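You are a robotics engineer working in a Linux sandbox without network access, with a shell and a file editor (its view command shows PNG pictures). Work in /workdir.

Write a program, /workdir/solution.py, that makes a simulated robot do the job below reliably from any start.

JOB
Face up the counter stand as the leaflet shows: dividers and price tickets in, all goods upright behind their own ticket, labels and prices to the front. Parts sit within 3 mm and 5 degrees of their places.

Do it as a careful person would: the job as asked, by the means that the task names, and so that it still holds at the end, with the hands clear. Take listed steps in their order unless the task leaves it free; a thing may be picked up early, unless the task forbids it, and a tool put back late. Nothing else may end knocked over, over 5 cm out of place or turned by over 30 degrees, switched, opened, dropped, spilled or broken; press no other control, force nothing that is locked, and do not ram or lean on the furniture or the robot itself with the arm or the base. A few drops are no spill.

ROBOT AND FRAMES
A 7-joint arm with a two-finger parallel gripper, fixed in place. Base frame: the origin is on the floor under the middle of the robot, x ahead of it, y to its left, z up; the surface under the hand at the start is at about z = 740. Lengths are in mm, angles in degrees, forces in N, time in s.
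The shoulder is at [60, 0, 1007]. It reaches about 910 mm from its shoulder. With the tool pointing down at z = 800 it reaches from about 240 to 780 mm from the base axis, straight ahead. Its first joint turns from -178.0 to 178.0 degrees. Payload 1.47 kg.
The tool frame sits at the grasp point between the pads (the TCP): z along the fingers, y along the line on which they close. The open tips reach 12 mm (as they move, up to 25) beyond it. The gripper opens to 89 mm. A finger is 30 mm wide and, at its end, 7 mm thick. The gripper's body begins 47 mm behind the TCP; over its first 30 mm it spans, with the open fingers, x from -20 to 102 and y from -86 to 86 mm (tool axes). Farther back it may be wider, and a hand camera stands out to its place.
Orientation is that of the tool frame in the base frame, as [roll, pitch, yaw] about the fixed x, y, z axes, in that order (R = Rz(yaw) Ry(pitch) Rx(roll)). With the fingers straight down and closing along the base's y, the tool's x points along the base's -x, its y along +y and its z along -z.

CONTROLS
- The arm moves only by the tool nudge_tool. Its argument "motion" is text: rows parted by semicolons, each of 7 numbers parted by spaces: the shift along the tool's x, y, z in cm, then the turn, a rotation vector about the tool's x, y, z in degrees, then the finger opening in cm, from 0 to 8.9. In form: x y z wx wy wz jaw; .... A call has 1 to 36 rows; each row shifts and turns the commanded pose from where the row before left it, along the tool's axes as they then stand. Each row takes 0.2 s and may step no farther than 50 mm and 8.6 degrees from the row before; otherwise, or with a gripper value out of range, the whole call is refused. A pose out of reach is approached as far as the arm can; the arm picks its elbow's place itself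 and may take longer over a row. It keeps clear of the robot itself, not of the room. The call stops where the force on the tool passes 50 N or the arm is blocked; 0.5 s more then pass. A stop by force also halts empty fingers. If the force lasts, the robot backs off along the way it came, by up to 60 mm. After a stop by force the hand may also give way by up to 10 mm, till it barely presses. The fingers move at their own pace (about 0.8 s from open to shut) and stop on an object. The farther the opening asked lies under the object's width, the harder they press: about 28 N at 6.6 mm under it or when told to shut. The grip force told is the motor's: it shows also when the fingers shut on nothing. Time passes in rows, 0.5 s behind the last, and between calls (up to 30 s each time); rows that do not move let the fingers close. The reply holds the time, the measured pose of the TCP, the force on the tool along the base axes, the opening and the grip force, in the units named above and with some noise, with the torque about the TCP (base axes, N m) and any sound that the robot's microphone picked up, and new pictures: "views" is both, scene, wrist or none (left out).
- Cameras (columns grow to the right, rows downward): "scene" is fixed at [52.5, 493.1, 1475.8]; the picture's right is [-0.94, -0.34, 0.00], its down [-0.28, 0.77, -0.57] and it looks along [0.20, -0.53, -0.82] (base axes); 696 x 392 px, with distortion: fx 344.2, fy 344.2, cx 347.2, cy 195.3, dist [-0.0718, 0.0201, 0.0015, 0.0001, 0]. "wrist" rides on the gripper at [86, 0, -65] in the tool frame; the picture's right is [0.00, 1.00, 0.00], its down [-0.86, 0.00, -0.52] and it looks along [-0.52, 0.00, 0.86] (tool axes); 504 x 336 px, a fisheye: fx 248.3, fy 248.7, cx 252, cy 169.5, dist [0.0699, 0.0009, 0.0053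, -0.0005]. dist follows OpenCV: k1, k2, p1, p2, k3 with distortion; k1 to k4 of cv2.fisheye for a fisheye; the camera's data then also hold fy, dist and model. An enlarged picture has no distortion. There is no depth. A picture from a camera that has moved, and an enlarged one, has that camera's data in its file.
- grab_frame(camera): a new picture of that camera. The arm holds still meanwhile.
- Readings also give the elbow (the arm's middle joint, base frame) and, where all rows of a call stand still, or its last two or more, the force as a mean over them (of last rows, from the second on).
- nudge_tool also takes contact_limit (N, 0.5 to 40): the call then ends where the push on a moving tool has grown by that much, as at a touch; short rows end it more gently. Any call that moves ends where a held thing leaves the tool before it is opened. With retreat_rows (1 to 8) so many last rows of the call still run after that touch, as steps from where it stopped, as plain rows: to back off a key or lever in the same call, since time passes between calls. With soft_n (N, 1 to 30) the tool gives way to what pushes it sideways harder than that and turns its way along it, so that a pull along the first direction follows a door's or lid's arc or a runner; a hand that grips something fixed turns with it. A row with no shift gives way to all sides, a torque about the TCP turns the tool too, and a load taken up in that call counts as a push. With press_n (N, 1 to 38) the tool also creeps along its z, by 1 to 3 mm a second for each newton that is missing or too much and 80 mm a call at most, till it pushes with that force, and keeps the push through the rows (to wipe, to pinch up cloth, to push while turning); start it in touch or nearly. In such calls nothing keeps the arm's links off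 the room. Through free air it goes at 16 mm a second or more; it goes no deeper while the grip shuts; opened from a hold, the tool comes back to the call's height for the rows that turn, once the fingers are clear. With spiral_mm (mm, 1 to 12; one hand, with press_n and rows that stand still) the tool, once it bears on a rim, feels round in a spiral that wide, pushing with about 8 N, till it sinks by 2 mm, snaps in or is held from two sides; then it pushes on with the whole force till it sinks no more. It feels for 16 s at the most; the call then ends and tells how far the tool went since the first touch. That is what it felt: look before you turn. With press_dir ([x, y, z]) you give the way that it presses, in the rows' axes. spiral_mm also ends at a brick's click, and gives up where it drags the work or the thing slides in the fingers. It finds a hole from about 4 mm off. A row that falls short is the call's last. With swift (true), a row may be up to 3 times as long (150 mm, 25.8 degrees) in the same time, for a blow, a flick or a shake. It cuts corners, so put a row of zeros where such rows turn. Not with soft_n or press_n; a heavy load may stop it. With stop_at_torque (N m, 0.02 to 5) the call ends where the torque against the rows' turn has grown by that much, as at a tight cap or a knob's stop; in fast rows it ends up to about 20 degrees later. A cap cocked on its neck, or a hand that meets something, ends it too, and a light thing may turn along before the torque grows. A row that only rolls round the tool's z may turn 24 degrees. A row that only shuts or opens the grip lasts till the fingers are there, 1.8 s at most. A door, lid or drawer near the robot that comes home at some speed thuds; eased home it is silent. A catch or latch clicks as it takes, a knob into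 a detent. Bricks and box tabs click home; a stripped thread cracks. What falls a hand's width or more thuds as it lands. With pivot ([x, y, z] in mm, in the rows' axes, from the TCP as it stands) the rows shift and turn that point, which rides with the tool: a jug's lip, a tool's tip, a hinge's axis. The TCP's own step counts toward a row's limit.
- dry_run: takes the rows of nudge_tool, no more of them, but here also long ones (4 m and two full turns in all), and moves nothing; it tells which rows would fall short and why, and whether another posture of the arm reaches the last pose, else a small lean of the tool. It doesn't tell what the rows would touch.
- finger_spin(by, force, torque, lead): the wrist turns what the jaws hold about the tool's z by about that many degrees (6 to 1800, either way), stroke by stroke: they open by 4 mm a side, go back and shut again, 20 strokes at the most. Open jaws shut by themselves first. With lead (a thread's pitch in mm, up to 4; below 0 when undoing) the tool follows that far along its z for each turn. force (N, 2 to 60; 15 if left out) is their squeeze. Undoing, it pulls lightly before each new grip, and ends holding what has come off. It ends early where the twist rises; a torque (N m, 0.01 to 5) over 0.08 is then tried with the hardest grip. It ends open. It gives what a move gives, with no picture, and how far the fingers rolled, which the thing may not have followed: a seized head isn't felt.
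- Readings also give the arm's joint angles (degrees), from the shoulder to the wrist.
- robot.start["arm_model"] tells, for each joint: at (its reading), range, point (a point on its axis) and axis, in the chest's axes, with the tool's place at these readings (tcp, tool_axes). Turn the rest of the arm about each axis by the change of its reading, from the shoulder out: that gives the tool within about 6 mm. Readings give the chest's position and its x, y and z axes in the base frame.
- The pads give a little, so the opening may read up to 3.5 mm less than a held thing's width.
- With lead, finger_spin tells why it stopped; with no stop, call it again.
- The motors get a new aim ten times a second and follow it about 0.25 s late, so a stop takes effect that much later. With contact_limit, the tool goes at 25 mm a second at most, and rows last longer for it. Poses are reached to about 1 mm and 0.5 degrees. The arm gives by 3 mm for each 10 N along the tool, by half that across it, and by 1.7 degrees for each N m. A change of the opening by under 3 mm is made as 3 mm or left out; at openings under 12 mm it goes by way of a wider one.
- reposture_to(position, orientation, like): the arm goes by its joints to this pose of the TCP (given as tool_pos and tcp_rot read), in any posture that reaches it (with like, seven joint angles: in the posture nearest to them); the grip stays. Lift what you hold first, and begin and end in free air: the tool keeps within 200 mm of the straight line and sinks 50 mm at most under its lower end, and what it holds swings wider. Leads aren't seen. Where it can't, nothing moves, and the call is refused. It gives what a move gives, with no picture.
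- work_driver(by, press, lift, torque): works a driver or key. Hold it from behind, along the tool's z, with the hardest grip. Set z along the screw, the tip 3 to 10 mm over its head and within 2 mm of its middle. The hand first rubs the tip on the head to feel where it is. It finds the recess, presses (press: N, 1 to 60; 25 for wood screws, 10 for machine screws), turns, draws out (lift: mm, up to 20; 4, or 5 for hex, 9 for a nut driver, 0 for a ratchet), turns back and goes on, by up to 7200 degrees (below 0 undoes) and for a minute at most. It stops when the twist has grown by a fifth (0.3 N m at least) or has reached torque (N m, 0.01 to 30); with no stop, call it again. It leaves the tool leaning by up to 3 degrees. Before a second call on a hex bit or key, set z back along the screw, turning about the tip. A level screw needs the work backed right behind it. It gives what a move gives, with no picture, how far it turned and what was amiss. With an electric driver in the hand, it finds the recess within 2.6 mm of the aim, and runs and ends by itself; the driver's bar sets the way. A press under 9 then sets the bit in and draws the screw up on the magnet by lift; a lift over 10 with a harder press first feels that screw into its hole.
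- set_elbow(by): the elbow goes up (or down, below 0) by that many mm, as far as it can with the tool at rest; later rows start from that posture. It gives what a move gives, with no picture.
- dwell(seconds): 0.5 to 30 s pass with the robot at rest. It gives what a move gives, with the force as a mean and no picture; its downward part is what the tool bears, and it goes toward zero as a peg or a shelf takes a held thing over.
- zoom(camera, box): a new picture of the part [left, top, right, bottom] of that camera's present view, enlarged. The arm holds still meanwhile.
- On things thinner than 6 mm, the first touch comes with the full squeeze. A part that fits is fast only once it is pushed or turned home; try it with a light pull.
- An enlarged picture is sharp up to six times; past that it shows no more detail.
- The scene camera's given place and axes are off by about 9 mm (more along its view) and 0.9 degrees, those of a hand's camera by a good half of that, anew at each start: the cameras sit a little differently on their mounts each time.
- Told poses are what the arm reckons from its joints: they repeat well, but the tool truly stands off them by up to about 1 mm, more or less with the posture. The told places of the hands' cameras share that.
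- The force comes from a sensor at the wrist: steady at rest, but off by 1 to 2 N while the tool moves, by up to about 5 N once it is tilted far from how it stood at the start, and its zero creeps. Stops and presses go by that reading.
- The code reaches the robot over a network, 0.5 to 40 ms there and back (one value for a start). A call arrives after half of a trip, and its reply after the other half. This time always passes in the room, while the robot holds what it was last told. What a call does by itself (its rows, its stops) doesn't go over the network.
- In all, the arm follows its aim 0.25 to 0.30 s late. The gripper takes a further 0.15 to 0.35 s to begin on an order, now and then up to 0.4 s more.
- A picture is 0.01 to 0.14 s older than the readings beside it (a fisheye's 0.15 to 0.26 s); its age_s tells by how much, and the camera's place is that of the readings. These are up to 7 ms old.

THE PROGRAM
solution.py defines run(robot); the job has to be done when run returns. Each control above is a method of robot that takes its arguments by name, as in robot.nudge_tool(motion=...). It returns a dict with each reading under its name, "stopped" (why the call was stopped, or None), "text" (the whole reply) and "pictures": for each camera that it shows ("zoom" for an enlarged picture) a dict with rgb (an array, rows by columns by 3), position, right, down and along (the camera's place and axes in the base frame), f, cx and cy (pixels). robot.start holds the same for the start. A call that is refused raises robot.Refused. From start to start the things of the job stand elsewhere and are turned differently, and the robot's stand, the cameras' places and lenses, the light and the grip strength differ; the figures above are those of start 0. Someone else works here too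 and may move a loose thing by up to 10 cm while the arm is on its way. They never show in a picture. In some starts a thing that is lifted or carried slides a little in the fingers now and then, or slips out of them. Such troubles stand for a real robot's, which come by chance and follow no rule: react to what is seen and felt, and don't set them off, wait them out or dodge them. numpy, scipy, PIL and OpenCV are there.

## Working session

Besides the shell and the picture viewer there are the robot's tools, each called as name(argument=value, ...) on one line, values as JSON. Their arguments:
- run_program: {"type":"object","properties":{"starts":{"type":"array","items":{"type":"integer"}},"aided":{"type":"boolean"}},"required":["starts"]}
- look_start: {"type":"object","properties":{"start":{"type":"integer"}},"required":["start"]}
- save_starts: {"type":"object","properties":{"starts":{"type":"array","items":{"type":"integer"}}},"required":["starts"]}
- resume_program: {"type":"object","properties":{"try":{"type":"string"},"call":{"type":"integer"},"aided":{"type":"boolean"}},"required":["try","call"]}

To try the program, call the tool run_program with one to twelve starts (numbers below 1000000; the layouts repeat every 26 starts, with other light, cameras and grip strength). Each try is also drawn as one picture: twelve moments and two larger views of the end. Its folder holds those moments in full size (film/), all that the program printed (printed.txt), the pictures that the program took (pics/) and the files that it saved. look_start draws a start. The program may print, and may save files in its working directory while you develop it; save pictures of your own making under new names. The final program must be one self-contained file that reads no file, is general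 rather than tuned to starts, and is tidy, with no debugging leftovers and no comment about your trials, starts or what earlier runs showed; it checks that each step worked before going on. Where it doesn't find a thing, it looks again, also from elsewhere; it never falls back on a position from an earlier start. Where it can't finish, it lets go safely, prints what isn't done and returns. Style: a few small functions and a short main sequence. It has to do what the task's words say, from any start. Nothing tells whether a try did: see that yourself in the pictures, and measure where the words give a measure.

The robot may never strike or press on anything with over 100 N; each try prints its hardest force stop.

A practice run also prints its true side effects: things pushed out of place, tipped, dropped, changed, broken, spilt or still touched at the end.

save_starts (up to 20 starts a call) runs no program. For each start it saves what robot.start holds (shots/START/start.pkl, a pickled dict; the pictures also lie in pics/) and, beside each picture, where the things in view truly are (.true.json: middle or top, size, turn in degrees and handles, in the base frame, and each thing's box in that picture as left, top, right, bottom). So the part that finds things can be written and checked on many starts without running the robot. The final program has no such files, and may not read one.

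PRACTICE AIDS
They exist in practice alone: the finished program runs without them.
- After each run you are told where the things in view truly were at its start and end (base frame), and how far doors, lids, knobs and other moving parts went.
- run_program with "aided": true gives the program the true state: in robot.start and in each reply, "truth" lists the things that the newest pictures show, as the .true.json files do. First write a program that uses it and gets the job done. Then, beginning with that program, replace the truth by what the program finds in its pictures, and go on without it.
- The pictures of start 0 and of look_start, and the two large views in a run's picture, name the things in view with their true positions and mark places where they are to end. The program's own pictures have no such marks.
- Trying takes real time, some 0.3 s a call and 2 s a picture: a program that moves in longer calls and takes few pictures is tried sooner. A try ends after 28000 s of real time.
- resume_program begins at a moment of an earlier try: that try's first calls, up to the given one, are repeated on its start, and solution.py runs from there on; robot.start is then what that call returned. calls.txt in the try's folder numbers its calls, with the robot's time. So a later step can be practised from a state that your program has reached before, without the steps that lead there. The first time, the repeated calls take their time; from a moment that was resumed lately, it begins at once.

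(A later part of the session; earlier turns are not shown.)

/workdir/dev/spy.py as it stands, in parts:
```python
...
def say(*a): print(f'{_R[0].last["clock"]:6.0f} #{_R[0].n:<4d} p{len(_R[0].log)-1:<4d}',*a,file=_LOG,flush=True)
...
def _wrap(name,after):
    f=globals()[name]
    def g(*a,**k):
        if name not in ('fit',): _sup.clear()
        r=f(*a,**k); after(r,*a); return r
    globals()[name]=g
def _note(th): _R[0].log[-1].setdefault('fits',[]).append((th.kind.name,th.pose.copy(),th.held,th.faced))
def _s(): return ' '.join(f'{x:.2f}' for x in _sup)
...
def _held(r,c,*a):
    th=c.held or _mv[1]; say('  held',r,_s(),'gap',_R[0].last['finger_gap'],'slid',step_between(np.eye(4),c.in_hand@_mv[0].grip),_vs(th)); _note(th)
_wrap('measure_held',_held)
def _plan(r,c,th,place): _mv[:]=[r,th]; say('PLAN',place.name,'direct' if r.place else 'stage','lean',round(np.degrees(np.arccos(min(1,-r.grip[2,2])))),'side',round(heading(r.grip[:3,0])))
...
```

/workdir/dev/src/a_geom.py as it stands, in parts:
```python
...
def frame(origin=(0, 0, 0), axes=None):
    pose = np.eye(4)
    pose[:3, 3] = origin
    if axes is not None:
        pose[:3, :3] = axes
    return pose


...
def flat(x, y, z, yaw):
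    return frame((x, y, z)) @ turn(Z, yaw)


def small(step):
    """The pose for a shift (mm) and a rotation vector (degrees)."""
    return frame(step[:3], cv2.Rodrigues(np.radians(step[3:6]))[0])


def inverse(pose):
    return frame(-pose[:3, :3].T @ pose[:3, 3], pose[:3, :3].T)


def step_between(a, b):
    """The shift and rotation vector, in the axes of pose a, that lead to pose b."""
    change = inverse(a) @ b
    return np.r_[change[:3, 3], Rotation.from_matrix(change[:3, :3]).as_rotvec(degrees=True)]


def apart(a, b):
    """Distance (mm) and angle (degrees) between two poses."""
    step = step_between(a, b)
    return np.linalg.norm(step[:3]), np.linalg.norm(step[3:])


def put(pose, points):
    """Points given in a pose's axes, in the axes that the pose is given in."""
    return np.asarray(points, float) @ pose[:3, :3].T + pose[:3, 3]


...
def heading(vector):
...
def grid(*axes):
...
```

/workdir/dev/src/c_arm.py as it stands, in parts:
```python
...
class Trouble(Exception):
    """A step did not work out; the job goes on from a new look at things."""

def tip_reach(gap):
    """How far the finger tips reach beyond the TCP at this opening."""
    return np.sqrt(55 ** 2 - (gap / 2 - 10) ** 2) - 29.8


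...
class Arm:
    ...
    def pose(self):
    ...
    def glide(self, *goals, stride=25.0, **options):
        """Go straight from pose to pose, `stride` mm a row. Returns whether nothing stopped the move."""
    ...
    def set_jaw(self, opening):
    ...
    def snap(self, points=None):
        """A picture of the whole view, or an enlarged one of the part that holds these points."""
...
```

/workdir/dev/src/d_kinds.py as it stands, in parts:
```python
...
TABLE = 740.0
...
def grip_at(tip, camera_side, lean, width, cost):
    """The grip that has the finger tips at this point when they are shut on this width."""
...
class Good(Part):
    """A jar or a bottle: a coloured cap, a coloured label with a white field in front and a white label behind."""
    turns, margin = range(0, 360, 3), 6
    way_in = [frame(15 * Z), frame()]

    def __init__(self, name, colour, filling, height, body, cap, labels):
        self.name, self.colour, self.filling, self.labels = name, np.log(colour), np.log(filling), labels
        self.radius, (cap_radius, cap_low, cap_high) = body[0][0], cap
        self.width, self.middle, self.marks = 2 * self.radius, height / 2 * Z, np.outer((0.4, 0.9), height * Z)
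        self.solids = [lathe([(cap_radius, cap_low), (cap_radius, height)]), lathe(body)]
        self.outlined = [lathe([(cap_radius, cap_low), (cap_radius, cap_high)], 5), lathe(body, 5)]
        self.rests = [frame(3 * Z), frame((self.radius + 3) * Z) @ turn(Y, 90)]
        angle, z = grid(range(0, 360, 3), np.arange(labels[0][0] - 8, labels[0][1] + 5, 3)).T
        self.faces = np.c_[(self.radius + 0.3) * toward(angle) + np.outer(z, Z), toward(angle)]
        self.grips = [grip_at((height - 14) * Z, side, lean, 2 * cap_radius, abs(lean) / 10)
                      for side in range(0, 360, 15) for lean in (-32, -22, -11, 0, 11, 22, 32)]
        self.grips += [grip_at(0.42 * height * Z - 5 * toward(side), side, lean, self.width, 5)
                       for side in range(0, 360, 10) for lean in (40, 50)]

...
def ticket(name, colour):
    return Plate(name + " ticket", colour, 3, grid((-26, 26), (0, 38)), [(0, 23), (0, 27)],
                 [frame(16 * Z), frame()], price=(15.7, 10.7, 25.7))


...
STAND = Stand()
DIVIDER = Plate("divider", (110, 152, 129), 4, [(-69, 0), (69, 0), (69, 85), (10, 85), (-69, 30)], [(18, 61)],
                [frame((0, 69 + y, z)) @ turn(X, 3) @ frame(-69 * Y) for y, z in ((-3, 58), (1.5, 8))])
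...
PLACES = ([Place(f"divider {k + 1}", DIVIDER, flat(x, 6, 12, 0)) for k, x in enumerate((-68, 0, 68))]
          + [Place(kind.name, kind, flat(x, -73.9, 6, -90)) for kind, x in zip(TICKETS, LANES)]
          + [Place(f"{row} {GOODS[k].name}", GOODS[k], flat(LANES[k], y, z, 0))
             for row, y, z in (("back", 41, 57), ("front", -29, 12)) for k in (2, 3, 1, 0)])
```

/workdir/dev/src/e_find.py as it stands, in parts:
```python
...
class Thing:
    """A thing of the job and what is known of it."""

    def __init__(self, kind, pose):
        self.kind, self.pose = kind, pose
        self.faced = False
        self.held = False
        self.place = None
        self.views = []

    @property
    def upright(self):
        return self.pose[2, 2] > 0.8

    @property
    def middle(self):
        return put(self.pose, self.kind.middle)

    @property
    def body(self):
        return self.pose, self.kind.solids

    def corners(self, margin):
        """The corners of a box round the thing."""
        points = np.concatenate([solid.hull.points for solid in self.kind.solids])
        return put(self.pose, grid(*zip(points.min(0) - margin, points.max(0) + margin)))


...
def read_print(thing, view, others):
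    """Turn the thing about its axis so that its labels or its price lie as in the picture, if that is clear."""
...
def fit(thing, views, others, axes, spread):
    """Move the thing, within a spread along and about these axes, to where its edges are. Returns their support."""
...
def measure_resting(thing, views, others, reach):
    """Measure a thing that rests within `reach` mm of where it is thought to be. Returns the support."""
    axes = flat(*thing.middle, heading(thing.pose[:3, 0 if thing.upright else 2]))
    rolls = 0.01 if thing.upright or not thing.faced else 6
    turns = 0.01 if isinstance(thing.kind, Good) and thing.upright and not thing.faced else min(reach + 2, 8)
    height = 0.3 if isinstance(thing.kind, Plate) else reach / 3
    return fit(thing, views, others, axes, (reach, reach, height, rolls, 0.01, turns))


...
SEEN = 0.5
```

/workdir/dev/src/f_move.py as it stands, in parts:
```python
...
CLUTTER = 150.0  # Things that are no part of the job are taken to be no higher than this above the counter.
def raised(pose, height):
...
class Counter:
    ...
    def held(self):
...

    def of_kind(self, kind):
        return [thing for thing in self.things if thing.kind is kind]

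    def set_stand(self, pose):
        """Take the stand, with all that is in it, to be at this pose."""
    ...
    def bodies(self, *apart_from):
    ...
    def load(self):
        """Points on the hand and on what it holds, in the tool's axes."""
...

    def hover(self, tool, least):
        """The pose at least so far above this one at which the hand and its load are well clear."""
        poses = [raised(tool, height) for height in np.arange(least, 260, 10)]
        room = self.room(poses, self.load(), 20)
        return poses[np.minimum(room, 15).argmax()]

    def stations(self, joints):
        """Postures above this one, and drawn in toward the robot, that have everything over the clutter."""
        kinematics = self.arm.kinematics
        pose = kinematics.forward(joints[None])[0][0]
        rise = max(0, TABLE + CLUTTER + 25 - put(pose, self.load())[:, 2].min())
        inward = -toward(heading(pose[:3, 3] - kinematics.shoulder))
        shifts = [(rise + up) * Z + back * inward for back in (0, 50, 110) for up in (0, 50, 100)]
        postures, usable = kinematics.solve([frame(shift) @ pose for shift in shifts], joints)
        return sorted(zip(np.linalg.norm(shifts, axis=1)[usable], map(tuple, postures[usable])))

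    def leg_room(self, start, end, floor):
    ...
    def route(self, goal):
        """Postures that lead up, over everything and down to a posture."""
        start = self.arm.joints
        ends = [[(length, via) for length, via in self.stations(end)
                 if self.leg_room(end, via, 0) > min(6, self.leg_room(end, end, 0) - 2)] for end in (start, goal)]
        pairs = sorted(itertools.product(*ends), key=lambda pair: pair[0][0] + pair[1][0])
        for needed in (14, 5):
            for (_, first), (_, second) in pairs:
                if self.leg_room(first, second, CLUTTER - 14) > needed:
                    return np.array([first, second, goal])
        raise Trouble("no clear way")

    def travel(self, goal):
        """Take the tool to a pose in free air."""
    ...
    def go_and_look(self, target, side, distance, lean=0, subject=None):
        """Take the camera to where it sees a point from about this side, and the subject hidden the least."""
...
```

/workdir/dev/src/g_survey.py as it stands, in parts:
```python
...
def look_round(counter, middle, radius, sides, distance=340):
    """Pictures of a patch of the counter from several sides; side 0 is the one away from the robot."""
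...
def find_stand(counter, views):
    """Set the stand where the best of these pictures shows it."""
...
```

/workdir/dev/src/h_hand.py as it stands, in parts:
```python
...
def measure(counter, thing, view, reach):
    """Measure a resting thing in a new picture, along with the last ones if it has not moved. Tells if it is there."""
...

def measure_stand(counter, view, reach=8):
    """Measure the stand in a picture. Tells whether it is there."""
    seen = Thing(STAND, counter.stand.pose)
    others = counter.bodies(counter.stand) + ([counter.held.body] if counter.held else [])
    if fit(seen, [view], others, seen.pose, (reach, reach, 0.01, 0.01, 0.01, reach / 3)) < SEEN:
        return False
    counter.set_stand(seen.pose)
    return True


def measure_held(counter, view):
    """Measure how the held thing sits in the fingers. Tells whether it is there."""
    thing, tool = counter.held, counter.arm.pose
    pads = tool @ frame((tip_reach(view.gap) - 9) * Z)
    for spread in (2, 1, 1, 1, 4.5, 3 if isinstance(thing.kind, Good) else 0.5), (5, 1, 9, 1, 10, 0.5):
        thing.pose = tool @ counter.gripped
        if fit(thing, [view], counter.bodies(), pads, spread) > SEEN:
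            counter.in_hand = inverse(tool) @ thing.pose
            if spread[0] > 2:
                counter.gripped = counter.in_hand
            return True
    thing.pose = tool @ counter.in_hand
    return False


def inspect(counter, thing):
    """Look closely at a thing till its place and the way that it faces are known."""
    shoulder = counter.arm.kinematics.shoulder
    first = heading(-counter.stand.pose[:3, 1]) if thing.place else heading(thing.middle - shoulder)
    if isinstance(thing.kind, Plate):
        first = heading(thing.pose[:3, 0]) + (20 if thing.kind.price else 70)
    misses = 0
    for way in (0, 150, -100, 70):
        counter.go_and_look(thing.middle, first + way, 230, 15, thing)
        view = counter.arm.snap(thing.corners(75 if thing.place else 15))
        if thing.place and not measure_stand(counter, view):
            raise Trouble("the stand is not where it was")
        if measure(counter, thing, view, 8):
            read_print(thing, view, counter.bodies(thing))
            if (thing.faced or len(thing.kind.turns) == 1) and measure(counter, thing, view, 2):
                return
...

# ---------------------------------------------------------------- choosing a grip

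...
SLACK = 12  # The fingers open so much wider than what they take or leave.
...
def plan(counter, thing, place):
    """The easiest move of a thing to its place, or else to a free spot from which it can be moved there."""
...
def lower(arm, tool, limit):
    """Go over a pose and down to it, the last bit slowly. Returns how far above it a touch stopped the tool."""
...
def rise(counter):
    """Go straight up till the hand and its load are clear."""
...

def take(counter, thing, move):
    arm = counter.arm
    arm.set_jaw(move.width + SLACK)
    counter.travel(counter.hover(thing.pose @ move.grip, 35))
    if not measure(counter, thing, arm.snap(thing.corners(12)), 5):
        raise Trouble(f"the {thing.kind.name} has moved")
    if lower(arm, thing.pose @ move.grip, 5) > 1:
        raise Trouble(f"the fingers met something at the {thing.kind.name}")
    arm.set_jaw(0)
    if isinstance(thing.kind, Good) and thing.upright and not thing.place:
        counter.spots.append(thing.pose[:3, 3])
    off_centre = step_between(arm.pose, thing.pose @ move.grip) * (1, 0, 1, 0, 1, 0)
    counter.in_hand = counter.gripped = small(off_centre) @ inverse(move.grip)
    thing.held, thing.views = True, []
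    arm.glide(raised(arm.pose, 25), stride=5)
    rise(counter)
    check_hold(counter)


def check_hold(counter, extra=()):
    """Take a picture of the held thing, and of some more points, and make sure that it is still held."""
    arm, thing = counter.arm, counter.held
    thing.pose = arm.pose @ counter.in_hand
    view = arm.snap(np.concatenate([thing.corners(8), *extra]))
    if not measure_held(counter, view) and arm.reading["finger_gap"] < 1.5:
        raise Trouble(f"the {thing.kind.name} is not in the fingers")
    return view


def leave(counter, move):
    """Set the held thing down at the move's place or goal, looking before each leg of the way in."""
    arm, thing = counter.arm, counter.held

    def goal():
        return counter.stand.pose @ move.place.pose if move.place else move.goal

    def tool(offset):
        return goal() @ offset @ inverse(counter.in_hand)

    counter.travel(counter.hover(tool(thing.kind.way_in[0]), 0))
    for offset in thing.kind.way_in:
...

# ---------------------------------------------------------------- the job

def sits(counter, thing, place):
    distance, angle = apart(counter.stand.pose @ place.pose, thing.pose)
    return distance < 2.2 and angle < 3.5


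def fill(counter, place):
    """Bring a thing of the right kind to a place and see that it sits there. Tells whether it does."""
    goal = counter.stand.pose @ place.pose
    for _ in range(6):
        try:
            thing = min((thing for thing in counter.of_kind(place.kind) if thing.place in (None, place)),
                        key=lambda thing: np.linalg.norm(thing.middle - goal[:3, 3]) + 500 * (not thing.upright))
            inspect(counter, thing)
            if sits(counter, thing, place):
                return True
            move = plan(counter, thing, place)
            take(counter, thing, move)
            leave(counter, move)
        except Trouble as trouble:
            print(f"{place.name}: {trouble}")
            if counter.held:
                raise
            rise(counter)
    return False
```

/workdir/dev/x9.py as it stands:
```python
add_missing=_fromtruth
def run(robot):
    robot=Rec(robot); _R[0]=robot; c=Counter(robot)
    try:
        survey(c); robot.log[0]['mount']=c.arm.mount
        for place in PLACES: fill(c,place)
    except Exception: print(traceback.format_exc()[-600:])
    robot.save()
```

```bash
cd /workdir/dev; cp -r src src_v21; python - <<'E'
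p='src/c_arm.py'; s=open(p).read()
s=s.replace('''def tip_reach(gap):''','''class Lost(Trouble):
    """A thing is not where it was thought to be."""

    def __init__(self, thing):
        super().__init__(f"the {thing.kind.name} is not where it was")
        self.thing = thing


def tip_reach(gap):''')
open(p,'w').write(s)

p='src/d_kinds.py'; s=open(p).read()
s=s.replace('''        self.grips = [grip_at((height - 14) * Z, side, lean, 2 * cap_radius, abs(lean) / 10)
                      for side in range(0, 360, 15) for lean in (-32, -22, -11, 0, 11, 22, 32)]''','''        self.grips = [grip_at((height - depth) * Z, side, lean, 2 * cap_radius, abs(lean) / 10 + (depth < 20))
                      for depth in (21, 15) for side in range(0, 360, 15) for lean in (-32, -22, -11, 0, 11, 22, 32)]''')
s=s.replace("way_in = [frame(15 * Z), frame()]","way_in = [frame(18 * Z), frame(-0.5 * Z)]")
s=s.replace("[frame(16 * Z), frame()]","[frame(18 * Z), frame(-0.5 * Z)]")
open(p,'w').write(s)

p='src/e_find.py'; s=open(p).read()
s=s.replace('''    rolls = 0.01 if thing.upright or not thing.faced else 6
''','''    if thing.place and isinstance(thing.kind, Plate):
        return fit(thing, views, others, axes, (1, 1, reach, reach, 3, 0.7))
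    rolls = 0.01 if thing.upright or not thing.faced else 6
''')
open(p,'w').write(s)

p='src/f_move.py'; s=open(p).read()
s=s.replace('''    def of_kind(self, kind):''','''    @property
    def ceiling(self):
        """The height above the counter over which the way is free, also when something has been moved."""
        return max([CLUTTER] + [thing.corners(0)[:, 2].max() - TABLE for thing in self.things if thing.place])

    def of_kind(self, kind):''')
s=s.replace("TABLE + CLUTTER + 25 - put","TABLE + self.ceiling + 25 - put")
s=s.replace("self.leg_room(first, second, CLUTTER - 14)","self.leg_room(first, second, self.ceiling - 14)")
s=s.replace('''    def hover(self, tool, least):
        """The pose at least so far above this one at which the hand and its load are well clear."""
        poses = [raised(tool, height) for height in np.arange(least, 260, 10)]
        room = self.room(poses, self.load(), 20)''','''    def hover(self, tool, least, floor=20):
        """The pose at least so far above this one at which the hand and its load are well clear."""
        poses = [raised(tool, height) for height in np.arange(least, 260, 10)]
        room = self.room(poses, self.load(), floor)''')
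open(p,'w').write(s)

p='src/h_hand.py'; s=open(p).read()
old=s[s.index("def measure_stand"):s.index("# ---------------------------------------------------------------- choosing a grip")]
new='''def measure_stand(counter, view, reach=8):
    """Measure the stand in a picture."""
    seen = Thing(STAND, counter.stand.pose)
    others = counter.bodies(counter.stand) + ([counter.held.body] if counter.held else [])
    if fit(seen, [view], others, seen.pose, (reach, reach, 0.01, 0.01, 0.01, reach / 3)) < SEEN:
        raise Lost(counter.stand)
    counter.set_stand(seen.pose)


def measure_held(counter, view, slides):
    """Measure how the held thing sits in the fingers, where it may have slid down and swung. Tells if it is seen."""
    thing, tool = counter.held, counter.arm.pose
    axes = flat(*put(tool, (tip_reach(view.gap) - 9) * Z), heading(tool[:3, 1]) - 90)
    rolls = 3 if isinstance(thing.kind, Good) else 0.5
    for spread in ((1, 1, 7, 1, 4.5, rolls), (5, 1, 12, 1, 12, rolls)) if slides else ((2.5, 1, 0.3, 1, 1, rolls),):
        thing.pose = raised(tool @ counter.gripped, -spread[2] / 3)
        if fit(thing, [view], counter.bodies(), raised(axes, -spread[2] / 3), spread) > SEEN + 0.1:
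            counter.in_hand = inverse(tool) @ thing.pose
            if spread[0] > 1:
                counter.gripped = counter.in_hand
            return True
    thing.pose = tool @ counter.in_hand
    return False


def sides_to_look_from(counter, thing):
    if thing.place:
        front = heading(-counter.stand.pose[:3, 1])
        return front + np.array((60, -60, 35, -35) if thing.kind is DIVIDER else (0, 25, -25, 0))
    if isinstance(thing.kind, Plate):
        return heading(thing.pose[:3, 0]) + np.array((20, 170, -40, 140) if thing.kind.price else (50, -130, 130, -50))
    return heading(thing.middle - counter.arm.kinematics.shoulder) + np.array((0, 150, -100, 70))


def inspect(counter, thing):
    """Look closely at a thing till its place and the way that it faces are known."""
    misses = 0
    for side in sides_to_look_from(counter, thing):
        counter.go_and_look(thing.middle, side, 230, 15, thing)
        if thing.place:
            measure_stand(counter, counter.arm.snap(counter.stand.corners(0)))
        view = counter.arm.snap(thing.corners(15))
        if measure(counter, thing, view, 8):
            read_print(thing, view, counter.bodies(thing))
            if len(thing.kind.turns) == 1 or thing.faced and measure(counter, thing, view, 2):
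                return
        elif (misses := misses + 1) == 2:
            break
    raise Lost(thing)


'''
s=s.replace(old,new)
s=s[:s.index("def take(")]+'''def take(counter, thing, move):
    arm = counter.arm
    arm.set_jaw(move.width + SLACK)
    counter.travel(counter.hover(thing.pose @ move.grip, 35))
    if not measure(counter, thing, arm.snap(thing.corners(12)), 5):
        raise Lost(thing)
    if lower(arm, thing.pose @ move.grip, 5) > 1:
        raise Trouble(f"the fingers met something at the {thing.kind.name}")
    arm.set_jaw(0)
    if isinstance(thing.kind, Good) and thing.upright and not thing.place:
        counter.spots.append(thing.pose[:3, 3])
    off_centre = step_between(arm.pose, thing.pose @ move.grip) * (1, 0, 1, 0, 1, 0)
    counter.in_hand = counter.gripped = small(off_centre) @ inverse(move.grip)
    thing.held, thing.views, thing.place = True, [], None
    check_hold(counter, slides=False)
    arm.glide(raised(arm.pose, 25), stride=5)
    rise(counter)
    check_hold(counter)


def check_hold(counter, extra=(), slides=True):
    """Take a picture of the held thing, and of some more points, and make sure that it is still held."""
    arm, thing = counter.arm, counter.held
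    thing.pose = arm.pose @ counter.in_hand
    if arm.reading["finger_gap"] < 1.5:
        thing.held = False
        raise Lost(thing)
    view = arm.snap(np.concatenate([thing.corners(10), *extra]))
    measure_held(counter, view, slides)
    return view


def leave(counter, move):
    """Set the held thing down at the move's place or goal, looking before each leg of the way in."""
    arm, thing = counter.arm, counter.held

    def goal():
        return counter.stand.pose @ move.place.pose if move.place else move.goal

    def tool(offset):
        return goal() @ offset @ inverse(counter.in_hand)

    counter.travel(counter.hover(tool(thing.kind.way_in[0]), 0, 120 if move.place else 20))
    for offset in thing.kind.way_in:
        view = check_hold(counter, [put(goal(), grid((-70, 70), (-70, 70), [0]))])
        if move.place:
            measure_stand(counter, view, 5)
        short = lower(arm, tool(offset), 7)
        if short > (5 if offset is thing.kind.way_in[-1] else 0):
            raise Trouble(f"the {thing.kind.name} met something on its way in")
    arm.set_jaw(move.width + SLACK - 2)
    thing.pose, thing.held, thing.place = goal(), False, move.place
    rise(counter)
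'''
open(p,'w').write(s)

open('src/i_job.py','w').write('''# ---------------------------------------------------------------- the job

def search(counter, lost):
    """Look round for a thing that has been moved or dropped, first where it was and then everywhere."""
    views = look_round(counter, lost.middle * (1, 1, 0) + (TABLE + 30) * Z, 190, (0, 130, -130))
    if lost is counter.stand:
        find_stand(counter, views)
        counter.go_and_look(lost.middle, heading(-lost.pose[:3, 1]), 300)
        measure_stand(counter, counter.arm.snap(lost.corners(20)), 15)
        return
    counter.things.remove(lost)
    add_missing(counter, [lost.kind], views)


def sits(counter, thing, place):
    distance, angle = apart(counter.stand.pose @ place.pose, thing.pose)
    return distance < 2.2 and angle < 3.5


def choose(counter, place):
    """The thing for a place: the one that is there, else the nearest, and an upright one before one that lies."""
    goal = put(counter.stand.pose, place.pose[:3, 3])
    things = [thing for thing in counter.of_kind(place.kind) if thing.place in (None, place)]
    if not things:
        raise Trouble(f"no {place.kind.name} was found")
    return min(things, key=lambda thing: np.linalg.norm(thing.middle - goal) + 500 * (not thing.upright))


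def fill(counter, place):
    """Bring a thing of the right kind to a place and see that it sits there. Tells whether it does."""
    lost = move = None
    for _ in range(8):
        try:
            if lost:
                thing, lost = lost, None
                search(counter, thing)
            if not counter.held:
                thing = choose(counter, place)
                inspect(counter, thing)
                if sits(counter, thing, place):
                    thing.place = place
                    return True
                move = plan(counter, thing, place)
                take(counter, thing, move)
            leave(counter, move)
        except Trouble as trouble:
            print(f"{place.name}: {trouble}")
            lost = getattr(trouble, "thing", None)
            rise(counter)
    return False
''')

p='spy.py'; s=open(p).read()
s=s.replace("r=f(*a,**k); after(r,*a); return r","""try: r=f(*a,**k)
        except Trouble as t:
            if name!='fit': say('!!',name,t,_s())
            raise
        after(r,*a); return r""")
s=s.replace("; _note(th)\n_wrap('measure_held'","; _note(th); _R[0].log[-1]['gripped']=c.gripped\n_wrap('measure_held'")
s+='''
for _n in ('take','leave','inspect'): _wrap(_n,lambda *a:None)
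_wrap('search',lambda r,c,th:say('SEARCHED',th.kind.name,[(t.middle.round(),t.upright) for t in c.of_kind(th.kind)]))
'''
open(p,'w').write(s)
p='x9.py'; s=open(p).read()
s=s.replace("add_missing=_fromtruth\n","_real=add_missing; add_missing=_fromtruth\n").replace("        for place in PLACES: fill(c,place)","""        globals()['add_missing']=_real
        for place in PLACES:
            if not fill(c,place): break""")
open(p,'w').write(s)
E
cd ..; sh dev/mk.sh
```

```text
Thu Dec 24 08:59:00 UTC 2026
```

run_program(starts=[27], aided=true)

```text
start 27: the program ran to its end; ended at 885 s after 548 calls; force stops 0; side effects: fu sugar0 is still touched; picture: runs/022_start27/film.png
truly, at the start (base frame, mm): counter stand middle [340.0, 484.0, 802.0], turned -53.0 degrees; lane divider middle [123.0, 368.0, 787.0], turned 47.0 degrees; lane divider middle [148.0, 394.0, 787.0], turned 47.0 degrees; lane divider middle [173.0, 420.0, 787.0], turned 47.0 degrees; soy sauce price ticket middle [308.0, 284.0, 764.0], turned -43.0 degrees; small soy sauce bottle middle [14.0, 580.0, 767.0], turned 45.0 degrees; small soy sauce bottle middle [527.0, 209.0, 819.0], turned 125.0 degrees; vinegar price ticket middle [213.0, 291.0, 764.0], turned -43.0 degrees; small vinegar bottle middle [81.0, 654.0, 819.0], turned -120.0 degrees; small vinegar bottle middle [453.0, 141.0, 767.0], turned -135.0 degrees; sugar price ticket middle [267.0, 240.0, 764.0], turned -43.0 degrees; small sugar jar middle [126.0, 590.0, 795.0], turned 91.0 degrees; small sugar jar middle [467.0, 268.0, 795.0], turned 175.0 degrees; salt price ticket middle [254.0, 335.0, 764.0], turned -43.0 degrees; small salt jar middle [22.0, 713.0, 795.0], turned 85.0 degrees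; small salt jar middle [586.0, 149.0, 795.0], turned -100.0 degrees
truly, at the end (base frame, mm): counter stand middle [340.0, 484.0, 802.0], turned -53.0 degrees; lane divider middle [385.0, 432.0, 794.0], turned -53.0 degrees; lane divider middle [345.0, 487.0, 794.0], turned -54.0 degrees; lane divider middle [305.0, 543.0, 794.0], turned -53.0 degrees; soy sauce price ticket middle [220.0, 522.0, 765.0], turned -54.0 degrees; small soy sauce bottle middle [14.0, 580.0, 767.0], turned 45.0 degrees; small soy sauce bottle middle [527.0, 209.0, 819.0], turned 125.0 degrees; vinegar price ticket middle [261.0, 467.0, 765.0], turned -54.0 degrees; small vinegar bottle middle [81.0, 654.0, 819.0], turned -120.0 degrees; small vinegar bottle middle [453.0, 141.0, 767.0], turned -135.0 degrees; sugar price ticket middle [301.0, 413.0, 765.0], turned -53.0 degrees; small sugar jar middle [389.0, 487.0, 950.0], turned -53.0 degrees; small sugar jar middle [396.0, 479.0, 848.0], turned -54.0 degrees; salt price ticket middle [342.0, 359.0, 765.0], turned -53.0 degrees; small salt jar middle [22.0, 713.0, 795.0], turned 85.0 degrees; small salt jar middle [586.0, 149.0, 795.0], turned -100.0 degrees
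divider 1: the stand is not where it was
divider 1: the stand is not where it was
divider 1: the stand is not where it was
vinegar ticket: the vinegar ticket met something on its way in
back sugar jar: the sugar jar is not where it was
back sugar jar: the sugar jar is not where it was
back sugar jar: the stand is not where it was
back sugar jar: the stand was not found
back sugar jar: the stand is not where it was
back sugar jar: the stand was not found
back sugar jar: the stand is not where it was
```

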